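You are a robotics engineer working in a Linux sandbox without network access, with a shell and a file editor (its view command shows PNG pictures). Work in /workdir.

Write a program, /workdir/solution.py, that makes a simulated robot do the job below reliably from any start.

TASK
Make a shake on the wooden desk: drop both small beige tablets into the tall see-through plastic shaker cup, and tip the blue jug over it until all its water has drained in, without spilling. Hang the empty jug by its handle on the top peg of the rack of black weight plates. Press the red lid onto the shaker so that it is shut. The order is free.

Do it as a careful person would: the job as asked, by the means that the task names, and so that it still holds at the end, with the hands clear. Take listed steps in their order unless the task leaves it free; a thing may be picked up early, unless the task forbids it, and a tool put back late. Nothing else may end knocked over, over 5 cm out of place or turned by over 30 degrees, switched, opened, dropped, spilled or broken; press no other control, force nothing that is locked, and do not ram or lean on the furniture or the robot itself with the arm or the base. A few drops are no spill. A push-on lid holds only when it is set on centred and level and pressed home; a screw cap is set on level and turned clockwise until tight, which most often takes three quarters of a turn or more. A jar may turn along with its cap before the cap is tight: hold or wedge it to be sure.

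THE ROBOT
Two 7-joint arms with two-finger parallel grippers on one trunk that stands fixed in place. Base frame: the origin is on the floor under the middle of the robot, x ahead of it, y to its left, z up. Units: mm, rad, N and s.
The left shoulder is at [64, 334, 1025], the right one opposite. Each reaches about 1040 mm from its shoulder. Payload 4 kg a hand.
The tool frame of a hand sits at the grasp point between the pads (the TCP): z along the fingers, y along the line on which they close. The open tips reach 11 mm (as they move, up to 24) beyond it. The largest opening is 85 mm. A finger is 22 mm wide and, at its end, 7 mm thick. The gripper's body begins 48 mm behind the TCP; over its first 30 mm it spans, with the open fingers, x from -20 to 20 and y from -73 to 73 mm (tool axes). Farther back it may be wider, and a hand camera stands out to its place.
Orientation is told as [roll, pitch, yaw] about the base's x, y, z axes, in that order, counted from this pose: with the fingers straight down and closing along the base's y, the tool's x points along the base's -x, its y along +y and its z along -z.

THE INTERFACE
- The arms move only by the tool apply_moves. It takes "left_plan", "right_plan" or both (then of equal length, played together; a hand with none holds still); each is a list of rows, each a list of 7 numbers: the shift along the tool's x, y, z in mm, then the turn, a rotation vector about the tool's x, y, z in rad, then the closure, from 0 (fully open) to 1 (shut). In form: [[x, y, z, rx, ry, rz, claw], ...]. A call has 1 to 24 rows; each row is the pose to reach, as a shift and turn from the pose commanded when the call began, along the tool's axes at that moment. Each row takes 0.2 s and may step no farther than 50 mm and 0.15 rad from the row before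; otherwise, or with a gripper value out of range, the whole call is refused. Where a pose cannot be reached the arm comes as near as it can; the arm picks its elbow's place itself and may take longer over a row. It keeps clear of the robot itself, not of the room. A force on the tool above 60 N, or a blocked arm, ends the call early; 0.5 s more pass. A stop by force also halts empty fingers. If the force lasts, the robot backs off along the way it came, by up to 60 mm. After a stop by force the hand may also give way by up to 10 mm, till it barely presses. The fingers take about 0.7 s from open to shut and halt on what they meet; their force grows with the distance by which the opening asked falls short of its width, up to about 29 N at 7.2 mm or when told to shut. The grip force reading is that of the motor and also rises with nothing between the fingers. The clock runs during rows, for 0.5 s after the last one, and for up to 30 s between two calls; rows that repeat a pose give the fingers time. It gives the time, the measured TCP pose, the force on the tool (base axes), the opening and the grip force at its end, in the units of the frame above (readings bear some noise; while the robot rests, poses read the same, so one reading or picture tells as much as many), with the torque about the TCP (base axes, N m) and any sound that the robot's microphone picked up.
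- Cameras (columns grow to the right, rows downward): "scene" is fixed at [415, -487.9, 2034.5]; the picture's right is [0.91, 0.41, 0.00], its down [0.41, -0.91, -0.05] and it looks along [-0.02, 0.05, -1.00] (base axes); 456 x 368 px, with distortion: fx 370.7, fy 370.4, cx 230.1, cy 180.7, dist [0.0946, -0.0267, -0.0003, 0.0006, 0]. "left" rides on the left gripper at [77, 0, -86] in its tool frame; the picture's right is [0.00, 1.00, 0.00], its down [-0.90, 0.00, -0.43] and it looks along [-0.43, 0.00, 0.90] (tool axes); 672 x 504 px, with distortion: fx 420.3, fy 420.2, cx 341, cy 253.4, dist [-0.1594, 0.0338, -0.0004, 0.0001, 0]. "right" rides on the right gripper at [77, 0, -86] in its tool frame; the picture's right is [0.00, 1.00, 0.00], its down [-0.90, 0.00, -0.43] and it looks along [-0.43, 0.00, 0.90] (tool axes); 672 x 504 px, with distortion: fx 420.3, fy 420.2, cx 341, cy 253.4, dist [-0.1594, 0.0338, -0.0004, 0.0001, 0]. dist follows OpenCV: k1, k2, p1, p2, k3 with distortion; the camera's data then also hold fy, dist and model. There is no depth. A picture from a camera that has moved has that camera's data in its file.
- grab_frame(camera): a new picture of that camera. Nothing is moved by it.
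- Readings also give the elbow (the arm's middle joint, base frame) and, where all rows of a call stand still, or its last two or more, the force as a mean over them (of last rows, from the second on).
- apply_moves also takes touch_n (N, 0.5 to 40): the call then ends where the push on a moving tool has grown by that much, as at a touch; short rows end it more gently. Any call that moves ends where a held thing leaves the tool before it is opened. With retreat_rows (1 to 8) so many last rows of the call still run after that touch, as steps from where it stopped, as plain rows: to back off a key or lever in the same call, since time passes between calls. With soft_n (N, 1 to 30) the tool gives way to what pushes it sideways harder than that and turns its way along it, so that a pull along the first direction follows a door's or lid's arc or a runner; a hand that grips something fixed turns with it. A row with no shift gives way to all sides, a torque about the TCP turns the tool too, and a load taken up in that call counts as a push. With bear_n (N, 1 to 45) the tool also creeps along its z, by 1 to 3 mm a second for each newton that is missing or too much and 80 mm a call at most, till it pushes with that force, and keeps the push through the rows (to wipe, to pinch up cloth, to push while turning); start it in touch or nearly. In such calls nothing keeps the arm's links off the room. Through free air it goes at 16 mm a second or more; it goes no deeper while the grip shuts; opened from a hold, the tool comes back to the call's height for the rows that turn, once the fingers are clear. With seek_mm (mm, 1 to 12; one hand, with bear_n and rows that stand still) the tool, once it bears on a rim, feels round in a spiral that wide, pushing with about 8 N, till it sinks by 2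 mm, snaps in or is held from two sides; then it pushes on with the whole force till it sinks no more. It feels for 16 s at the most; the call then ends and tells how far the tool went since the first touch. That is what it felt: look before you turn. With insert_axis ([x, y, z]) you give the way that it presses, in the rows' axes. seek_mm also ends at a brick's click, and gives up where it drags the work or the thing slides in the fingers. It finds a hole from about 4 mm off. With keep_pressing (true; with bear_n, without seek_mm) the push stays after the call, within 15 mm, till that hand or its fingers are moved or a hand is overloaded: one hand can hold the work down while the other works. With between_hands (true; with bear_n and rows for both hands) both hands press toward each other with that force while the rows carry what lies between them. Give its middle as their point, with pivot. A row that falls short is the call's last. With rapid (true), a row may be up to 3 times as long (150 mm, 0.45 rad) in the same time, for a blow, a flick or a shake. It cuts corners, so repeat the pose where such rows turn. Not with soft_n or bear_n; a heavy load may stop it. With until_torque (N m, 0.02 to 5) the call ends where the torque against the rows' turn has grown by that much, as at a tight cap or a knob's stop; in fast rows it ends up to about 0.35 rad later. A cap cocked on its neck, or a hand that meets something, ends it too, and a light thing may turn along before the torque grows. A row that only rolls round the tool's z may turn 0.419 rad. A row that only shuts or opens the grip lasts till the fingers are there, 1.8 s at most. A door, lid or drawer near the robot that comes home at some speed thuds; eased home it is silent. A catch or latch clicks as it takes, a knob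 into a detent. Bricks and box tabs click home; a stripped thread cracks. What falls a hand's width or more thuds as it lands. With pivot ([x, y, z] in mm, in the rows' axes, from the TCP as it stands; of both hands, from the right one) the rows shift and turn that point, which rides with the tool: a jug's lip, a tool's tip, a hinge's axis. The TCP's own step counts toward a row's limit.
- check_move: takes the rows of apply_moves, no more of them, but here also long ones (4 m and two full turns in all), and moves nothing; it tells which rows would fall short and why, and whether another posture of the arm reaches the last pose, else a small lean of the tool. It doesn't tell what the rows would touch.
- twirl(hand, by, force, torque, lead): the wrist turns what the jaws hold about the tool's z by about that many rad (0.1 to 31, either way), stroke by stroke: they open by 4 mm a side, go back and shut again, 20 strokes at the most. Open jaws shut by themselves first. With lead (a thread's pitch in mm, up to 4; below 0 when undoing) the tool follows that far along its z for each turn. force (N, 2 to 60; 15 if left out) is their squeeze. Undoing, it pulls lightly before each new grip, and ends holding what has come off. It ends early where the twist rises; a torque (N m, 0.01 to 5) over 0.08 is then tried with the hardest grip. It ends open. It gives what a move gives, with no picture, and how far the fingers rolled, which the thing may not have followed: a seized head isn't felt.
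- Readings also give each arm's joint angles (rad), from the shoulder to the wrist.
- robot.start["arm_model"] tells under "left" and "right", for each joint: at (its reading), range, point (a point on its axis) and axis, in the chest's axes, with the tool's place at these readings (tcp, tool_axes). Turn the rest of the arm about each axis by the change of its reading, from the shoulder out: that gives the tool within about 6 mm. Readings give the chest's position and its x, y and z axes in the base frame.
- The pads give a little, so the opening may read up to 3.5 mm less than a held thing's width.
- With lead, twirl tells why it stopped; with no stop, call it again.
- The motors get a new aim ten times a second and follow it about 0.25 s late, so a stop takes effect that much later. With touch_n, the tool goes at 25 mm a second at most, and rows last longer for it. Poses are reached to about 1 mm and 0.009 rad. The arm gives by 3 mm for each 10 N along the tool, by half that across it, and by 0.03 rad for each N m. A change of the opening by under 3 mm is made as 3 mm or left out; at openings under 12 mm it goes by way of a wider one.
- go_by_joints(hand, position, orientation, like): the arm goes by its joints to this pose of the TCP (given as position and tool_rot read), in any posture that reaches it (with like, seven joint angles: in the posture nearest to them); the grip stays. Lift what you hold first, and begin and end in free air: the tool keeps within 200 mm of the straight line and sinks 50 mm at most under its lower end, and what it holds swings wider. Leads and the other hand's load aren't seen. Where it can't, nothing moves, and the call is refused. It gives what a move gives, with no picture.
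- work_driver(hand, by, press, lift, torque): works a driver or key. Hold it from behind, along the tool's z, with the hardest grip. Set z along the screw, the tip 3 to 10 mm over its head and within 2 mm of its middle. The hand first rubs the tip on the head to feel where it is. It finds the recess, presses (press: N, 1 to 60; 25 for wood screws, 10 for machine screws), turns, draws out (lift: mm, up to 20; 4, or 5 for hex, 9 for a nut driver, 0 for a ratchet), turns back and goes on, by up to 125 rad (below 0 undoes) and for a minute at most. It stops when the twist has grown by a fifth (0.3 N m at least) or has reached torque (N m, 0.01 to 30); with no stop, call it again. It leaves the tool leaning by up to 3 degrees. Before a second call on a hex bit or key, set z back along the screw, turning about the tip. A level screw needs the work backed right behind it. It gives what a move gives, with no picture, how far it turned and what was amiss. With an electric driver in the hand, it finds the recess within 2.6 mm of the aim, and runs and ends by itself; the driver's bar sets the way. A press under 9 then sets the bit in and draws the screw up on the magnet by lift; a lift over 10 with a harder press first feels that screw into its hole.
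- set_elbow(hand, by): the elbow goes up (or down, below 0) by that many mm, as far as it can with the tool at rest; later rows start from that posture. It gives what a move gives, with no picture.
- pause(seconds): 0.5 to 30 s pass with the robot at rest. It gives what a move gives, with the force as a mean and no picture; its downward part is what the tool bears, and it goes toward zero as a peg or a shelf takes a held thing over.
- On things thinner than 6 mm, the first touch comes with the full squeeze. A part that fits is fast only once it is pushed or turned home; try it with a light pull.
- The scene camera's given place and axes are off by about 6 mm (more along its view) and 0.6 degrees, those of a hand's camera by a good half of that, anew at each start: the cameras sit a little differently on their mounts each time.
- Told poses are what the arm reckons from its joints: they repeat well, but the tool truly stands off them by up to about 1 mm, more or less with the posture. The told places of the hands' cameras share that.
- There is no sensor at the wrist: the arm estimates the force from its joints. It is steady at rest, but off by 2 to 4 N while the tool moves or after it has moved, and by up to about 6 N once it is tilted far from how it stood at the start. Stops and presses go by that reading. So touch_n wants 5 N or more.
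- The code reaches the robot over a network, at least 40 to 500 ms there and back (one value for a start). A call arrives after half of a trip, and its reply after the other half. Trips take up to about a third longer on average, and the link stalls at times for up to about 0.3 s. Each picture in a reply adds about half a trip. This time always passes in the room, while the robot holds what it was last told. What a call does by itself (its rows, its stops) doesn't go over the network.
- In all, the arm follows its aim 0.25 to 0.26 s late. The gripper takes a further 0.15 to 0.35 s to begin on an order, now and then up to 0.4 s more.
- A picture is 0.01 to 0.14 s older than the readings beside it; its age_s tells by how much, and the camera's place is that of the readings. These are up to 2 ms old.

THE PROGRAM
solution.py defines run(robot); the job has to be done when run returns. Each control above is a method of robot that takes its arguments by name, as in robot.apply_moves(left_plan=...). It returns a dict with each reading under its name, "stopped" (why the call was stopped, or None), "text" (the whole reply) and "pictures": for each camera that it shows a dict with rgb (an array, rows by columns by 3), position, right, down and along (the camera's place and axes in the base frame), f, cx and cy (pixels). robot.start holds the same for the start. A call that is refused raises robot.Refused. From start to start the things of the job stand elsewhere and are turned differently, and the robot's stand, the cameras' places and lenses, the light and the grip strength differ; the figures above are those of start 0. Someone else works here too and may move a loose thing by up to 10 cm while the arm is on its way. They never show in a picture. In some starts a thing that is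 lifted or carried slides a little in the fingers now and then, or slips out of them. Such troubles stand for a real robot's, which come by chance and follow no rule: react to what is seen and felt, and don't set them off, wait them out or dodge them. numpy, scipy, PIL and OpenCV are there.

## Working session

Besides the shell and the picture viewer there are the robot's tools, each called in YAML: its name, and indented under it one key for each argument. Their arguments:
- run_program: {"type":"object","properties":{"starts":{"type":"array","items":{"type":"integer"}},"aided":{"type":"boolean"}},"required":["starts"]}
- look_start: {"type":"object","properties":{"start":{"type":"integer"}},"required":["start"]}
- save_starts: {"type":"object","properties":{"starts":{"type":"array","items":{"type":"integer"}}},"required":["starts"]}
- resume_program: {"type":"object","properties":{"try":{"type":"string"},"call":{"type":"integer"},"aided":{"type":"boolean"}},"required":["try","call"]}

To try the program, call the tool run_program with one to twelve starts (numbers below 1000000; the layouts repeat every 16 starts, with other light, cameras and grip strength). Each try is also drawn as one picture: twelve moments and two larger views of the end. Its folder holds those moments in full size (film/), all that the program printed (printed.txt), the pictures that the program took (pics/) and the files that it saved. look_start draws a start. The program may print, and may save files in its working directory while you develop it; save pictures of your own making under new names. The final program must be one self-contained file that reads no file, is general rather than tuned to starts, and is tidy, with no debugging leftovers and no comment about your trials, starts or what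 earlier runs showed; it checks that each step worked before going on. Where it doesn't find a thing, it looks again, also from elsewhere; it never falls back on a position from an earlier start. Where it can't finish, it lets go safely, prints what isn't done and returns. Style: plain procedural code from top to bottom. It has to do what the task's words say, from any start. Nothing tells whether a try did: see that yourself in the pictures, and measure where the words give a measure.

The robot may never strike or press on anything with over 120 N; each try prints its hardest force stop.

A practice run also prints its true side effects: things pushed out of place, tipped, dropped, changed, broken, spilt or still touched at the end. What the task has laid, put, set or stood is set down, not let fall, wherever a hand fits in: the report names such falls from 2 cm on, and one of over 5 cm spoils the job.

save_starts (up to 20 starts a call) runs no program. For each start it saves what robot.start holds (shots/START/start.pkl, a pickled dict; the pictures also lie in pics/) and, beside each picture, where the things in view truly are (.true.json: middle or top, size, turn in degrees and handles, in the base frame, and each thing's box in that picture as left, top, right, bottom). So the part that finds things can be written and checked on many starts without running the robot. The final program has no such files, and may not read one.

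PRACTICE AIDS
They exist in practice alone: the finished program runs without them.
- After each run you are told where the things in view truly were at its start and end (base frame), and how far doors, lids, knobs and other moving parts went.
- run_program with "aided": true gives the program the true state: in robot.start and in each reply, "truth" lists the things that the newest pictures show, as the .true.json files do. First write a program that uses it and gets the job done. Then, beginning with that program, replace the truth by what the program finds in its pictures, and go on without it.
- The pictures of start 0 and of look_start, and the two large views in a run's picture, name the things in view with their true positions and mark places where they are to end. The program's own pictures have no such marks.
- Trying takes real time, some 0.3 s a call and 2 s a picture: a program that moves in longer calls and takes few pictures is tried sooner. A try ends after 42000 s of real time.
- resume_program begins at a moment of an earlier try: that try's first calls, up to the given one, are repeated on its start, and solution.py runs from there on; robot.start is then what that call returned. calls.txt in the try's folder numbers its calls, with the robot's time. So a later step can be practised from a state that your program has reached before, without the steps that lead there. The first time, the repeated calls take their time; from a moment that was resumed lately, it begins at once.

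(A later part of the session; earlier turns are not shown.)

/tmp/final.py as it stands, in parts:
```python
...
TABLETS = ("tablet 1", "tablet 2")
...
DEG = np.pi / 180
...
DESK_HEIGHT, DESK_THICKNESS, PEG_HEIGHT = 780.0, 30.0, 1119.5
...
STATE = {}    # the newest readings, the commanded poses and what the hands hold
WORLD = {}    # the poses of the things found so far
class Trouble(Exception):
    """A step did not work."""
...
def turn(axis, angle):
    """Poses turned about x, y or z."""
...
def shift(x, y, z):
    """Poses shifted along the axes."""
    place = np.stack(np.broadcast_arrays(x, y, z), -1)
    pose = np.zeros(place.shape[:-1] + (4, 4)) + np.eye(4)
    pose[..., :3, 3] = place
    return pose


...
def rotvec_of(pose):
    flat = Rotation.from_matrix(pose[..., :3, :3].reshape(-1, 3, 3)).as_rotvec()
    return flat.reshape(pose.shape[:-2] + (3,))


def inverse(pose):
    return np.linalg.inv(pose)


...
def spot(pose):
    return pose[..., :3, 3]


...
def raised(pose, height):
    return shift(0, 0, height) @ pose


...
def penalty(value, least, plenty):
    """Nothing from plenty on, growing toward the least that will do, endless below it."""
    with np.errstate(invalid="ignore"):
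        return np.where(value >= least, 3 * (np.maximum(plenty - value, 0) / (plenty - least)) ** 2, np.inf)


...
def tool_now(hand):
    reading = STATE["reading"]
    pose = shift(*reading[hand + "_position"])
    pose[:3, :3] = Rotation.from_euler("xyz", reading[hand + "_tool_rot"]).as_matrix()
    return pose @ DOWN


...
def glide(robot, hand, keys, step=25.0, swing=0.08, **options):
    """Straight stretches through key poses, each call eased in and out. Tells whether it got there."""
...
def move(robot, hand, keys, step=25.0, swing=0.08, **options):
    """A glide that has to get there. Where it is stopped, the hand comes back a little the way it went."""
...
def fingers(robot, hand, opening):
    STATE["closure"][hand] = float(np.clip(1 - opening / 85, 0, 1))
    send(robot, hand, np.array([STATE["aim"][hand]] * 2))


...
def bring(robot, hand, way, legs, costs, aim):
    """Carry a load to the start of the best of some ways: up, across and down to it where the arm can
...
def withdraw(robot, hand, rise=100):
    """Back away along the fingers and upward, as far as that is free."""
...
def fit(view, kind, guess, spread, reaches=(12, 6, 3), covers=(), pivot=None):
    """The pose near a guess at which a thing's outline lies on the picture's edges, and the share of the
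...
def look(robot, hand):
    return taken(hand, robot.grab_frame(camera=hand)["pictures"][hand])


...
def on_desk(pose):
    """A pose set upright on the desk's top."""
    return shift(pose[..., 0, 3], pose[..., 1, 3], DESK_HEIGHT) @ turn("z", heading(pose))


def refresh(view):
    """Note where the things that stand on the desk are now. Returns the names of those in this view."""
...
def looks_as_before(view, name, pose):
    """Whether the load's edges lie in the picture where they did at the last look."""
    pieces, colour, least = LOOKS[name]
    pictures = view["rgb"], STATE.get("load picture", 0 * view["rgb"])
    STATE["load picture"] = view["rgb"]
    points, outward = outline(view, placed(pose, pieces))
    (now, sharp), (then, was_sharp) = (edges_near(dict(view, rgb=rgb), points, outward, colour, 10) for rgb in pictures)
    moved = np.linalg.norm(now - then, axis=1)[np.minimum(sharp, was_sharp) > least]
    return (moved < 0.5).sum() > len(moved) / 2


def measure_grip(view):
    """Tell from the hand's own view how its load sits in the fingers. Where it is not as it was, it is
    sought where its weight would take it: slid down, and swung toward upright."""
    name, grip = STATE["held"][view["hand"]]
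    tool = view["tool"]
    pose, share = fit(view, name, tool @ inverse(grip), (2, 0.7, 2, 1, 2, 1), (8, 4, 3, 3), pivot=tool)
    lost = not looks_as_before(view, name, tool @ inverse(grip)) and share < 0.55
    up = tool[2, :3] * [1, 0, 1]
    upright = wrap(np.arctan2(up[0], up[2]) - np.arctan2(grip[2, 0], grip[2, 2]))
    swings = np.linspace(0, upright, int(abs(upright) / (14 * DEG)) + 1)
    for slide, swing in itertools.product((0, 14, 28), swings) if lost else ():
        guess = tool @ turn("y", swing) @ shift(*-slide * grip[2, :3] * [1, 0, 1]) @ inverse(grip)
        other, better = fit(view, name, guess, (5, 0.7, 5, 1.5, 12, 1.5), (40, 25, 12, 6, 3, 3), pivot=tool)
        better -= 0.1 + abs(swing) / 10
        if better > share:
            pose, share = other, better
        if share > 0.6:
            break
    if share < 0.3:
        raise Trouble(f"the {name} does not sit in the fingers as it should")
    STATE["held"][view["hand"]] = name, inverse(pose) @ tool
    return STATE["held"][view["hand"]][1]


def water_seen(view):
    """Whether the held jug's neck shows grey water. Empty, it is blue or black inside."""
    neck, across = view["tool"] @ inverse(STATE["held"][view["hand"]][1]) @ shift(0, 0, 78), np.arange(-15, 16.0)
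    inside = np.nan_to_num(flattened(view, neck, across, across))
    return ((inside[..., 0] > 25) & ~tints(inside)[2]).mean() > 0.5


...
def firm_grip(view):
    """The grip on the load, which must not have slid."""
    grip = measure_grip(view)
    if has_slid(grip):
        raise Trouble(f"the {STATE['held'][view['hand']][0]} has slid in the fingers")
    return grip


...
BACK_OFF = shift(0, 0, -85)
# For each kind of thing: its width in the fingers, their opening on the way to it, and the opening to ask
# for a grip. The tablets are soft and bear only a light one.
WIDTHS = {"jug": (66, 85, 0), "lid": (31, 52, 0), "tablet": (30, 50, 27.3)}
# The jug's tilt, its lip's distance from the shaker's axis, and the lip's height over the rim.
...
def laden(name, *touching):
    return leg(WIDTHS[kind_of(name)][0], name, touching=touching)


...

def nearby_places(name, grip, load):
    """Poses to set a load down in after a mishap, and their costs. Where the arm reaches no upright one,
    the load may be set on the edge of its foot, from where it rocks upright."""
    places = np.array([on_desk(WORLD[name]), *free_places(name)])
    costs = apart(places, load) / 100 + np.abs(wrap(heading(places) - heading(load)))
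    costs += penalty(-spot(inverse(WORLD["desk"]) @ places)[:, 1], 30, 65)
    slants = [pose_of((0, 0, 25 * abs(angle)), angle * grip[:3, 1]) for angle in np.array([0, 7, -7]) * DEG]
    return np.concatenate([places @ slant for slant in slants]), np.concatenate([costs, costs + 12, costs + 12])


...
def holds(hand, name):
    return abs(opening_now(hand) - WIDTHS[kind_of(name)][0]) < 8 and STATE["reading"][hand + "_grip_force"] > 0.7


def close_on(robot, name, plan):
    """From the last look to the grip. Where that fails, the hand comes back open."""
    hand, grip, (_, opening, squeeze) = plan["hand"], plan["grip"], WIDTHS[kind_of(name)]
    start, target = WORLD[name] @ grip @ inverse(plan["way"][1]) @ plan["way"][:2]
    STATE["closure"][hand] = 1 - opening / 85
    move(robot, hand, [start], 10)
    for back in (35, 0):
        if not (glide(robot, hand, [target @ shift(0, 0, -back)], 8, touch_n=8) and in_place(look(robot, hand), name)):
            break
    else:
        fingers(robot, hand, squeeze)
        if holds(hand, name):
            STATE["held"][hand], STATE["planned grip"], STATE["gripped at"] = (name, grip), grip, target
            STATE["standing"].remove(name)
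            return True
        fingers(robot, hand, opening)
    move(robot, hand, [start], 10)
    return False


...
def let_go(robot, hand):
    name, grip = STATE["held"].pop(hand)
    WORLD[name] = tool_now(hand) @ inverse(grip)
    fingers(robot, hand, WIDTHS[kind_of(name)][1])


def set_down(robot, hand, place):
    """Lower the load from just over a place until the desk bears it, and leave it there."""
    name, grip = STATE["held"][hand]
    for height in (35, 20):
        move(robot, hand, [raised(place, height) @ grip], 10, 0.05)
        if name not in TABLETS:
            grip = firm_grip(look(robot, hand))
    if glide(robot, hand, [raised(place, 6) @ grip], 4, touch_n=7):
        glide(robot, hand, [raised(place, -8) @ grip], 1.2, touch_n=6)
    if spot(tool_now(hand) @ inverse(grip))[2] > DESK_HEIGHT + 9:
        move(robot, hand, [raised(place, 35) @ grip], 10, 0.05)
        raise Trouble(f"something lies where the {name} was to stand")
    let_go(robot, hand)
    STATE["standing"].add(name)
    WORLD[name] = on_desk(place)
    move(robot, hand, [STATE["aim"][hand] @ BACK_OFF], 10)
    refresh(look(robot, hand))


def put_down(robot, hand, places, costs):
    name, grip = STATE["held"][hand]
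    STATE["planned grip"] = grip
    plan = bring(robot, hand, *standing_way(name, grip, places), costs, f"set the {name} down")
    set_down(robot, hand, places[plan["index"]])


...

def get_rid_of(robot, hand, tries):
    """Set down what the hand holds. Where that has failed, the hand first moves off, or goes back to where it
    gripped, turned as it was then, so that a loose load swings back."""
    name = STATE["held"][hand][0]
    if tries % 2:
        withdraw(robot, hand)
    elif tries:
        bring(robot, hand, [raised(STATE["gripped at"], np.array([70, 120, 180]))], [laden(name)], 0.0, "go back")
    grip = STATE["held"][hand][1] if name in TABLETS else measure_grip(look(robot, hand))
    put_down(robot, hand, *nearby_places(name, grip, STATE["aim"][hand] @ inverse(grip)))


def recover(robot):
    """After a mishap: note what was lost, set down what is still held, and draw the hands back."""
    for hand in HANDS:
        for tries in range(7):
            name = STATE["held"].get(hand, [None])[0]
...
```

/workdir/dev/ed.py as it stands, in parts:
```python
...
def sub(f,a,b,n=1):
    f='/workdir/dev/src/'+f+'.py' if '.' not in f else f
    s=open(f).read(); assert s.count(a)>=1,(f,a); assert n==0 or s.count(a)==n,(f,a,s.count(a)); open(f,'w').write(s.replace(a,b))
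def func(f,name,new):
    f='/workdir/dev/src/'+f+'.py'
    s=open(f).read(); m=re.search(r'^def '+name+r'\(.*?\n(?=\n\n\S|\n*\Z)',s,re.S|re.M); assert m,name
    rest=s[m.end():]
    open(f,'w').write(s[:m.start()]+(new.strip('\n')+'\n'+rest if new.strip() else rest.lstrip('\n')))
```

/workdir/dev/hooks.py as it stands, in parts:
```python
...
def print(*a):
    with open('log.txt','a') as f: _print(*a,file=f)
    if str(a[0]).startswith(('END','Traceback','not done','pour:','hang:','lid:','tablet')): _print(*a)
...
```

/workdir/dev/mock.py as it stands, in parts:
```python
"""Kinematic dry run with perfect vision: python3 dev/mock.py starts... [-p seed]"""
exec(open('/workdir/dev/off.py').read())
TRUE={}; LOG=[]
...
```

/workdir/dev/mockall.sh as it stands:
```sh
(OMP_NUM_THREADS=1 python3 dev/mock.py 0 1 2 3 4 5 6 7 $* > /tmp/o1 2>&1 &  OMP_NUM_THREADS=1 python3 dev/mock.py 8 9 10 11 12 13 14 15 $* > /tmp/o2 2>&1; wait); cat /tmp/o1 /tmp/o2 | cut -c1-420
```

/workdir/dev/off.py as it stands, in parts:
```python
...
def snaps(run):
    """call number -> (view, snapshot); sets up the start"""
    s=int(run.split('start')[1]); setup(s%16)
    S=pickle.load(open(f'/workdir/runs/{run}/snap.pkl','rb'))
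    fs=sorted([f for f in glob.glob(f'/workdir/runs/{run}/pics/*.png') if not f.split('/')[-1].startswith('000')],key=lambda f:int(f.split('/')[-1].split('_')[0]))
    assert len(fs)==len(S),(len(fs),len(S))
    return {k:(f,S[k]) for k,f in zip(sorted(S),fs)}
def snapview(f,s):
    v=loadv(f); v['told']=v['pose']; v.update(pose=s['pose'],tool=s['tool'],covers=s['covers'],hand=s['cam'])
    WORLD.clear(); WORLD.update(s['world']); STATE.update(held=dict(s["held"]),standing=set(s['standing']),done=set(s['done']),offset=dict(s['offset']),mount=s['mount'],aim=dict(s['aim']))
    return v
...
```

```bash
cd /workdir && cp -r dev/src /tmp/src_028 && cat dev/ed.py && cat > /tmp/e.py <<'E'
exec(open('/workdir/dev/ed.py').read())
sub('h_ways','''# for a grip. The tablets are soft and bear only a light one.
WIDTHS = {"jug": (66, 85, 0), "lid": (31, 52, 0), "tablet": (30, 50, 27.3)}''',
'''# for a grip. The tablets bear only a light one, yet it has to lie clearly under their width: a small
# remainder the jaws would make up with their full force.
WIDTHS = {"jug": (66, 85, 0), "lid": (31, 52, 0), "tablet": (30, 50, 26.4)}''')
sub('i_steps','STATE["reading"][hand + "_grip_force"] > 0.7','STATE["reading"][hand + "_grip_force"] > 1.3')
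sub('i_steps','''        fingers(robot, hand, squeeze)
        if holds(hand, name):
            STATE["held"][hand], STATE["planned grip"], STATE["gripped at"] = (name, grip), grip, target
            STATE["standing"].remove(name)
            return True
        fingers(robot, hand, opening)
''','''        for asked in (squeeze, squeeze - 2):
            fingers(robot, hand, asked)
            if holds(hand, name):
                STATE["held"][hand], STATE["planned grip"], STATE["gripped at"] = (name, grip), grip, target
                STATE["standing"].remove(name)
                return True
            fingers(robot, hand, opening)
''')
func('i_steps','set_down','''def touch_down(robot, hand, place):
    """Lower the load the last bit until the desk bears it, and leave it there."""
    name, grip = STATE["held"][hand]
    if glide(robot, hand, [raised(place, 6) @ grip], 4, touch_n=7):
        glide(robot, hand, [raised(place, -8) @ grip], 1.2, touch_n=6)
    if spot(tool_now(hand) @ inverse(grip))[2] > DESK_HEIGHT + 9:
        move(robot, hand, [raised(place, 35) @ grip], 10, 0.05)
        raise Trouble(f"something lies where the {name} was to stand")
    let_go(robot, hand)
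    STATE["standing"].add(name)
    WORLD[name] = on_desk(place)
    move(robot, hand, [STATE["aim"][hand] @ BACK_OFF], 10)
    refresh(look(robot, hand))


def set_down(robot, hand, place):
    """Set the load down from just over a place, minding how it sits in the fingers."""
    for height in (35, 20):
        name, grip = STATE["held"][hand]
        move(robot, hand, [raised(place, height) @ grip], 10, 0.05)
        if name not in TABLETS:
            firm_grip(look(robot, hand))
    touch_down(robot, hand, place)
''')
func('i_steps','get_rid_of','''def get_rid_of(robot, hand, tries):
    """Set down what the hand holds; what has slid down nearly to the desk is left right there. Where that has
    failed, the hand first moves off, or goes back to where it gripped, turned as it was then, so that a
    loose load swings back."""
    name = STATE["held"][hand][0]
    if tries % 2:
        withdraw(robot, hand)
    elif tries:
        bring(robot, hand, [raised(STATE["gripped at"], np.array([70, 120, 180]))], [laden(name)], 0.0, "go back")
    grip = STATE["held"][hand][1] if name in TABLETS else measure_grip(look(robot, hand))
    load = STATE["aim"][hand] @ inverse(grip)
    if spot(load)[2] < DESK_HEIGHT + 22 and load[2, 2] > np.cos(10 * DEG) and inset(load) > 30:
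        touch_down(robot, hand, on_desk(load))
    else:
        put_down(robot, hand, *nearby_places(name, grip, load))
''')
sub('h_ways','''def nearby_places(name, grip, load):''','''def inset(poses):
    """How far behind the desk's front edge these poses lie."""
    return -spot(inverse(WORLD["desk"]) @ poses)[..., 1]


def nearby_places(name, grip, load):''')
sub('h_ways','penalty(-spot(inverse(WORLD["desk"]) @ places)[:, 1], 30, 65)','penalty(inset(places), 30, 65)')
sub('g_look','''    sought where its weight would take it: slid down, and swung toward upright."""''','''    sought where its weight would take it: slid down, and swung toward upright. At last it may also have
    spun about its own axis."""''')
sub('g_look','''    for slide, swing in itertools.product((0, 14, 28), swings) if lost else ():
        guess = tool @ turn("y", swing) @ shift(*-slide * grip[2, :3] * [1, 0, 1]) @ inverse(grip)
        other, better = fit(view, name, guess, (5, 0.7, 5, 1.5, 12, 1.5), (40, 25, 12, 6, 3, 3), pivot=tool)
        better -= 0.1 + abs(swing) / 10
''','''    for spin, slide, swing in itertools.product((0, 0.25, -0.25), (0, 14, 28, 42), swings) if lost else ():
        guess = tool @ turn("y", swing) @ shift(*-slide * grip[2, :3] * [1, 0, 1]) @ inverse(grip) @ turn("z", spin)
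        other, better = fit(view, name, guess, (5, 0.7, 5, 1.5, 12, 1.5), (40, 25, 12, 6, 3, 3), pivot=tool)
        better -= 0.1 + abs(swing) / 10 + abs(spin) / 5
''')
E
python3 /tmp/e.py && cat dev/src/*.py > /tmp/final.py && python3 dev/lint.py /tmp/final.py
cat > dev/regrip.py <<'E'
"""compare measure_grip old (/tmp/src_028) and new over logged pictures"""
exec(open('/workdir/dev/off.py').read())
new=measure_grip
src=open('/tmp/src_028/g_look.py').read(); i=src.index('def measure_grip'); j=src.index('def water_seen')
exec(src[i:j].replace('measure_grip','old'))
for run in sys.argv[1:]:
    run=run.rstrip('/').split('/')[-1]
    try: S=snaps(run)
    except Exception as e: print(run,'skip'); continue
    n=0; last=None
    for k,(f,s) in S.items():
        h=s['held'].get(s['cam'])
        if not h or h[0] in TABLETS: continue
        n+=1; R=[]
        for m in (old,new):
            v=snapview(f,s); STATE['load picture']=last if last is not None else 0*v['rgb']; t=time.process_time()
            try: g=m(v)
            except Trouble: g=None
            R.append((g,time.process_time()-t))
        last=v['rgb']; (a,ta),(b,tb)=R
        if a is None or b is None or not np.allclose(a,b) or tb>1.5:
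            D=lambda g:'-' if g is None else '%s %s tilt %.0f'%(spot(inverse(g)@h[1]).round(0),(rotvec_of(inverse(g)@h[1])/DEG).round(0),np.arccos((v['tool']@inverse(g))[2,2])/DEG)
            print(run,k,h[0],'op',s['opening'],'old',D(a),'new',D(b),'%.1f/%.1fs'%(ta,tb),flush=True)
E
nproc; ls -d runs/02[3568]_* | xargs -P 4 -n 6 env OMP_NUM_THREADS=1 python3 dev/regrip.py 2>&1 | tail -70
```

```text
import re
def sub(f,a,b,n=1):
    f='/workdir/dev/src/'+f+'.py' if '.' not in f else f
    s=open(f).read(); assert s.count(a)>=1,(f,a); assert n==0 or s.count(a)==n,(f,a,s.count(a)); open(f,'w').write(s.replace(a,b))
def func(f,name,new):
    f='/workdir/dev/src/'+f+'.py'
    s=open(f).read(); m=re.search(r'^def '+name+r'\(.*?\n(?=\n\n\S|\n*\Z)',s,re.S|re.M); assert m,name
    rest=s[m.end():]
    open(f,'w').write(s[:m.start()]+(new.strip('\n')+'\n'+rest if new.strip() else rest.lstrip('\n')))
unused global run
1892 lines
2
023_start78 69 jug op 64.1 old - new - 0.0/0.0s
026_start102 174 jug op 62.0 old [-31.   1.  11.] [ -3. -50.  -1.] tilt 22 new [-31.   1.  11.] [ -3. -50.  -1.] tilt 22 0.4/1.8s
023_start71 60 jug op 66.0 old - new - 0.0/0.0s
026_start107 89 jug op 62.0 old - new - 0.0/0.0s
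025_start94 74 jug op 63.9 old - new - 0.0/0.0s
023_start71 154 jug op 66.0 old [ 1. -0.  3.] [-1. -5. -2.] tilt 72 new [ 1. -0.  3.] [-1. -5. -2.] tilt 72 0.6/2.1s
023_start74 77 jug op 67.7 old [-0. -0.  0.] [ 0. -0.  0.] tilt 60 new [-0. -0.  0.] [ 0. -0.  0.] tilt 60 0.4/1.7s
028_start123 67 jug op 58.3 old - new [-36.  -0.  22.] [12.  5. -8.] tilt 5 0.1/0.4s
028_start123 69 jug op 58.1 old - new - 0.0/0.0s
028_start123 71 jug op 58.1 old - new - 0.0/0.0s
028_start123 73 jug op 58.1 old - new - 0.0/0.0s
028_start123 75 jug op 58.1 old - new - 0.0/0.0s
028_start116 196 jug op 66.0 old [0. 0. 1.] [-0.  1. -1.] tilt 64 new [0. 0. 1.] [-0.  1. -1.] tilt 64 0.5/1.9s
028_start123 77 jug op 58.1 old - new - 0.0/0.0s
026_start99 84 jug op 62.4 old - new - 0.0/0.0s
028_start113 80 jug op 62.4 old [-6.  0. 11.] [ 2. 47. -0.] tilt 21 new [-5. -0. 11.] [ 4. 46. 14.] tilt 21 0.3/1.3s
```

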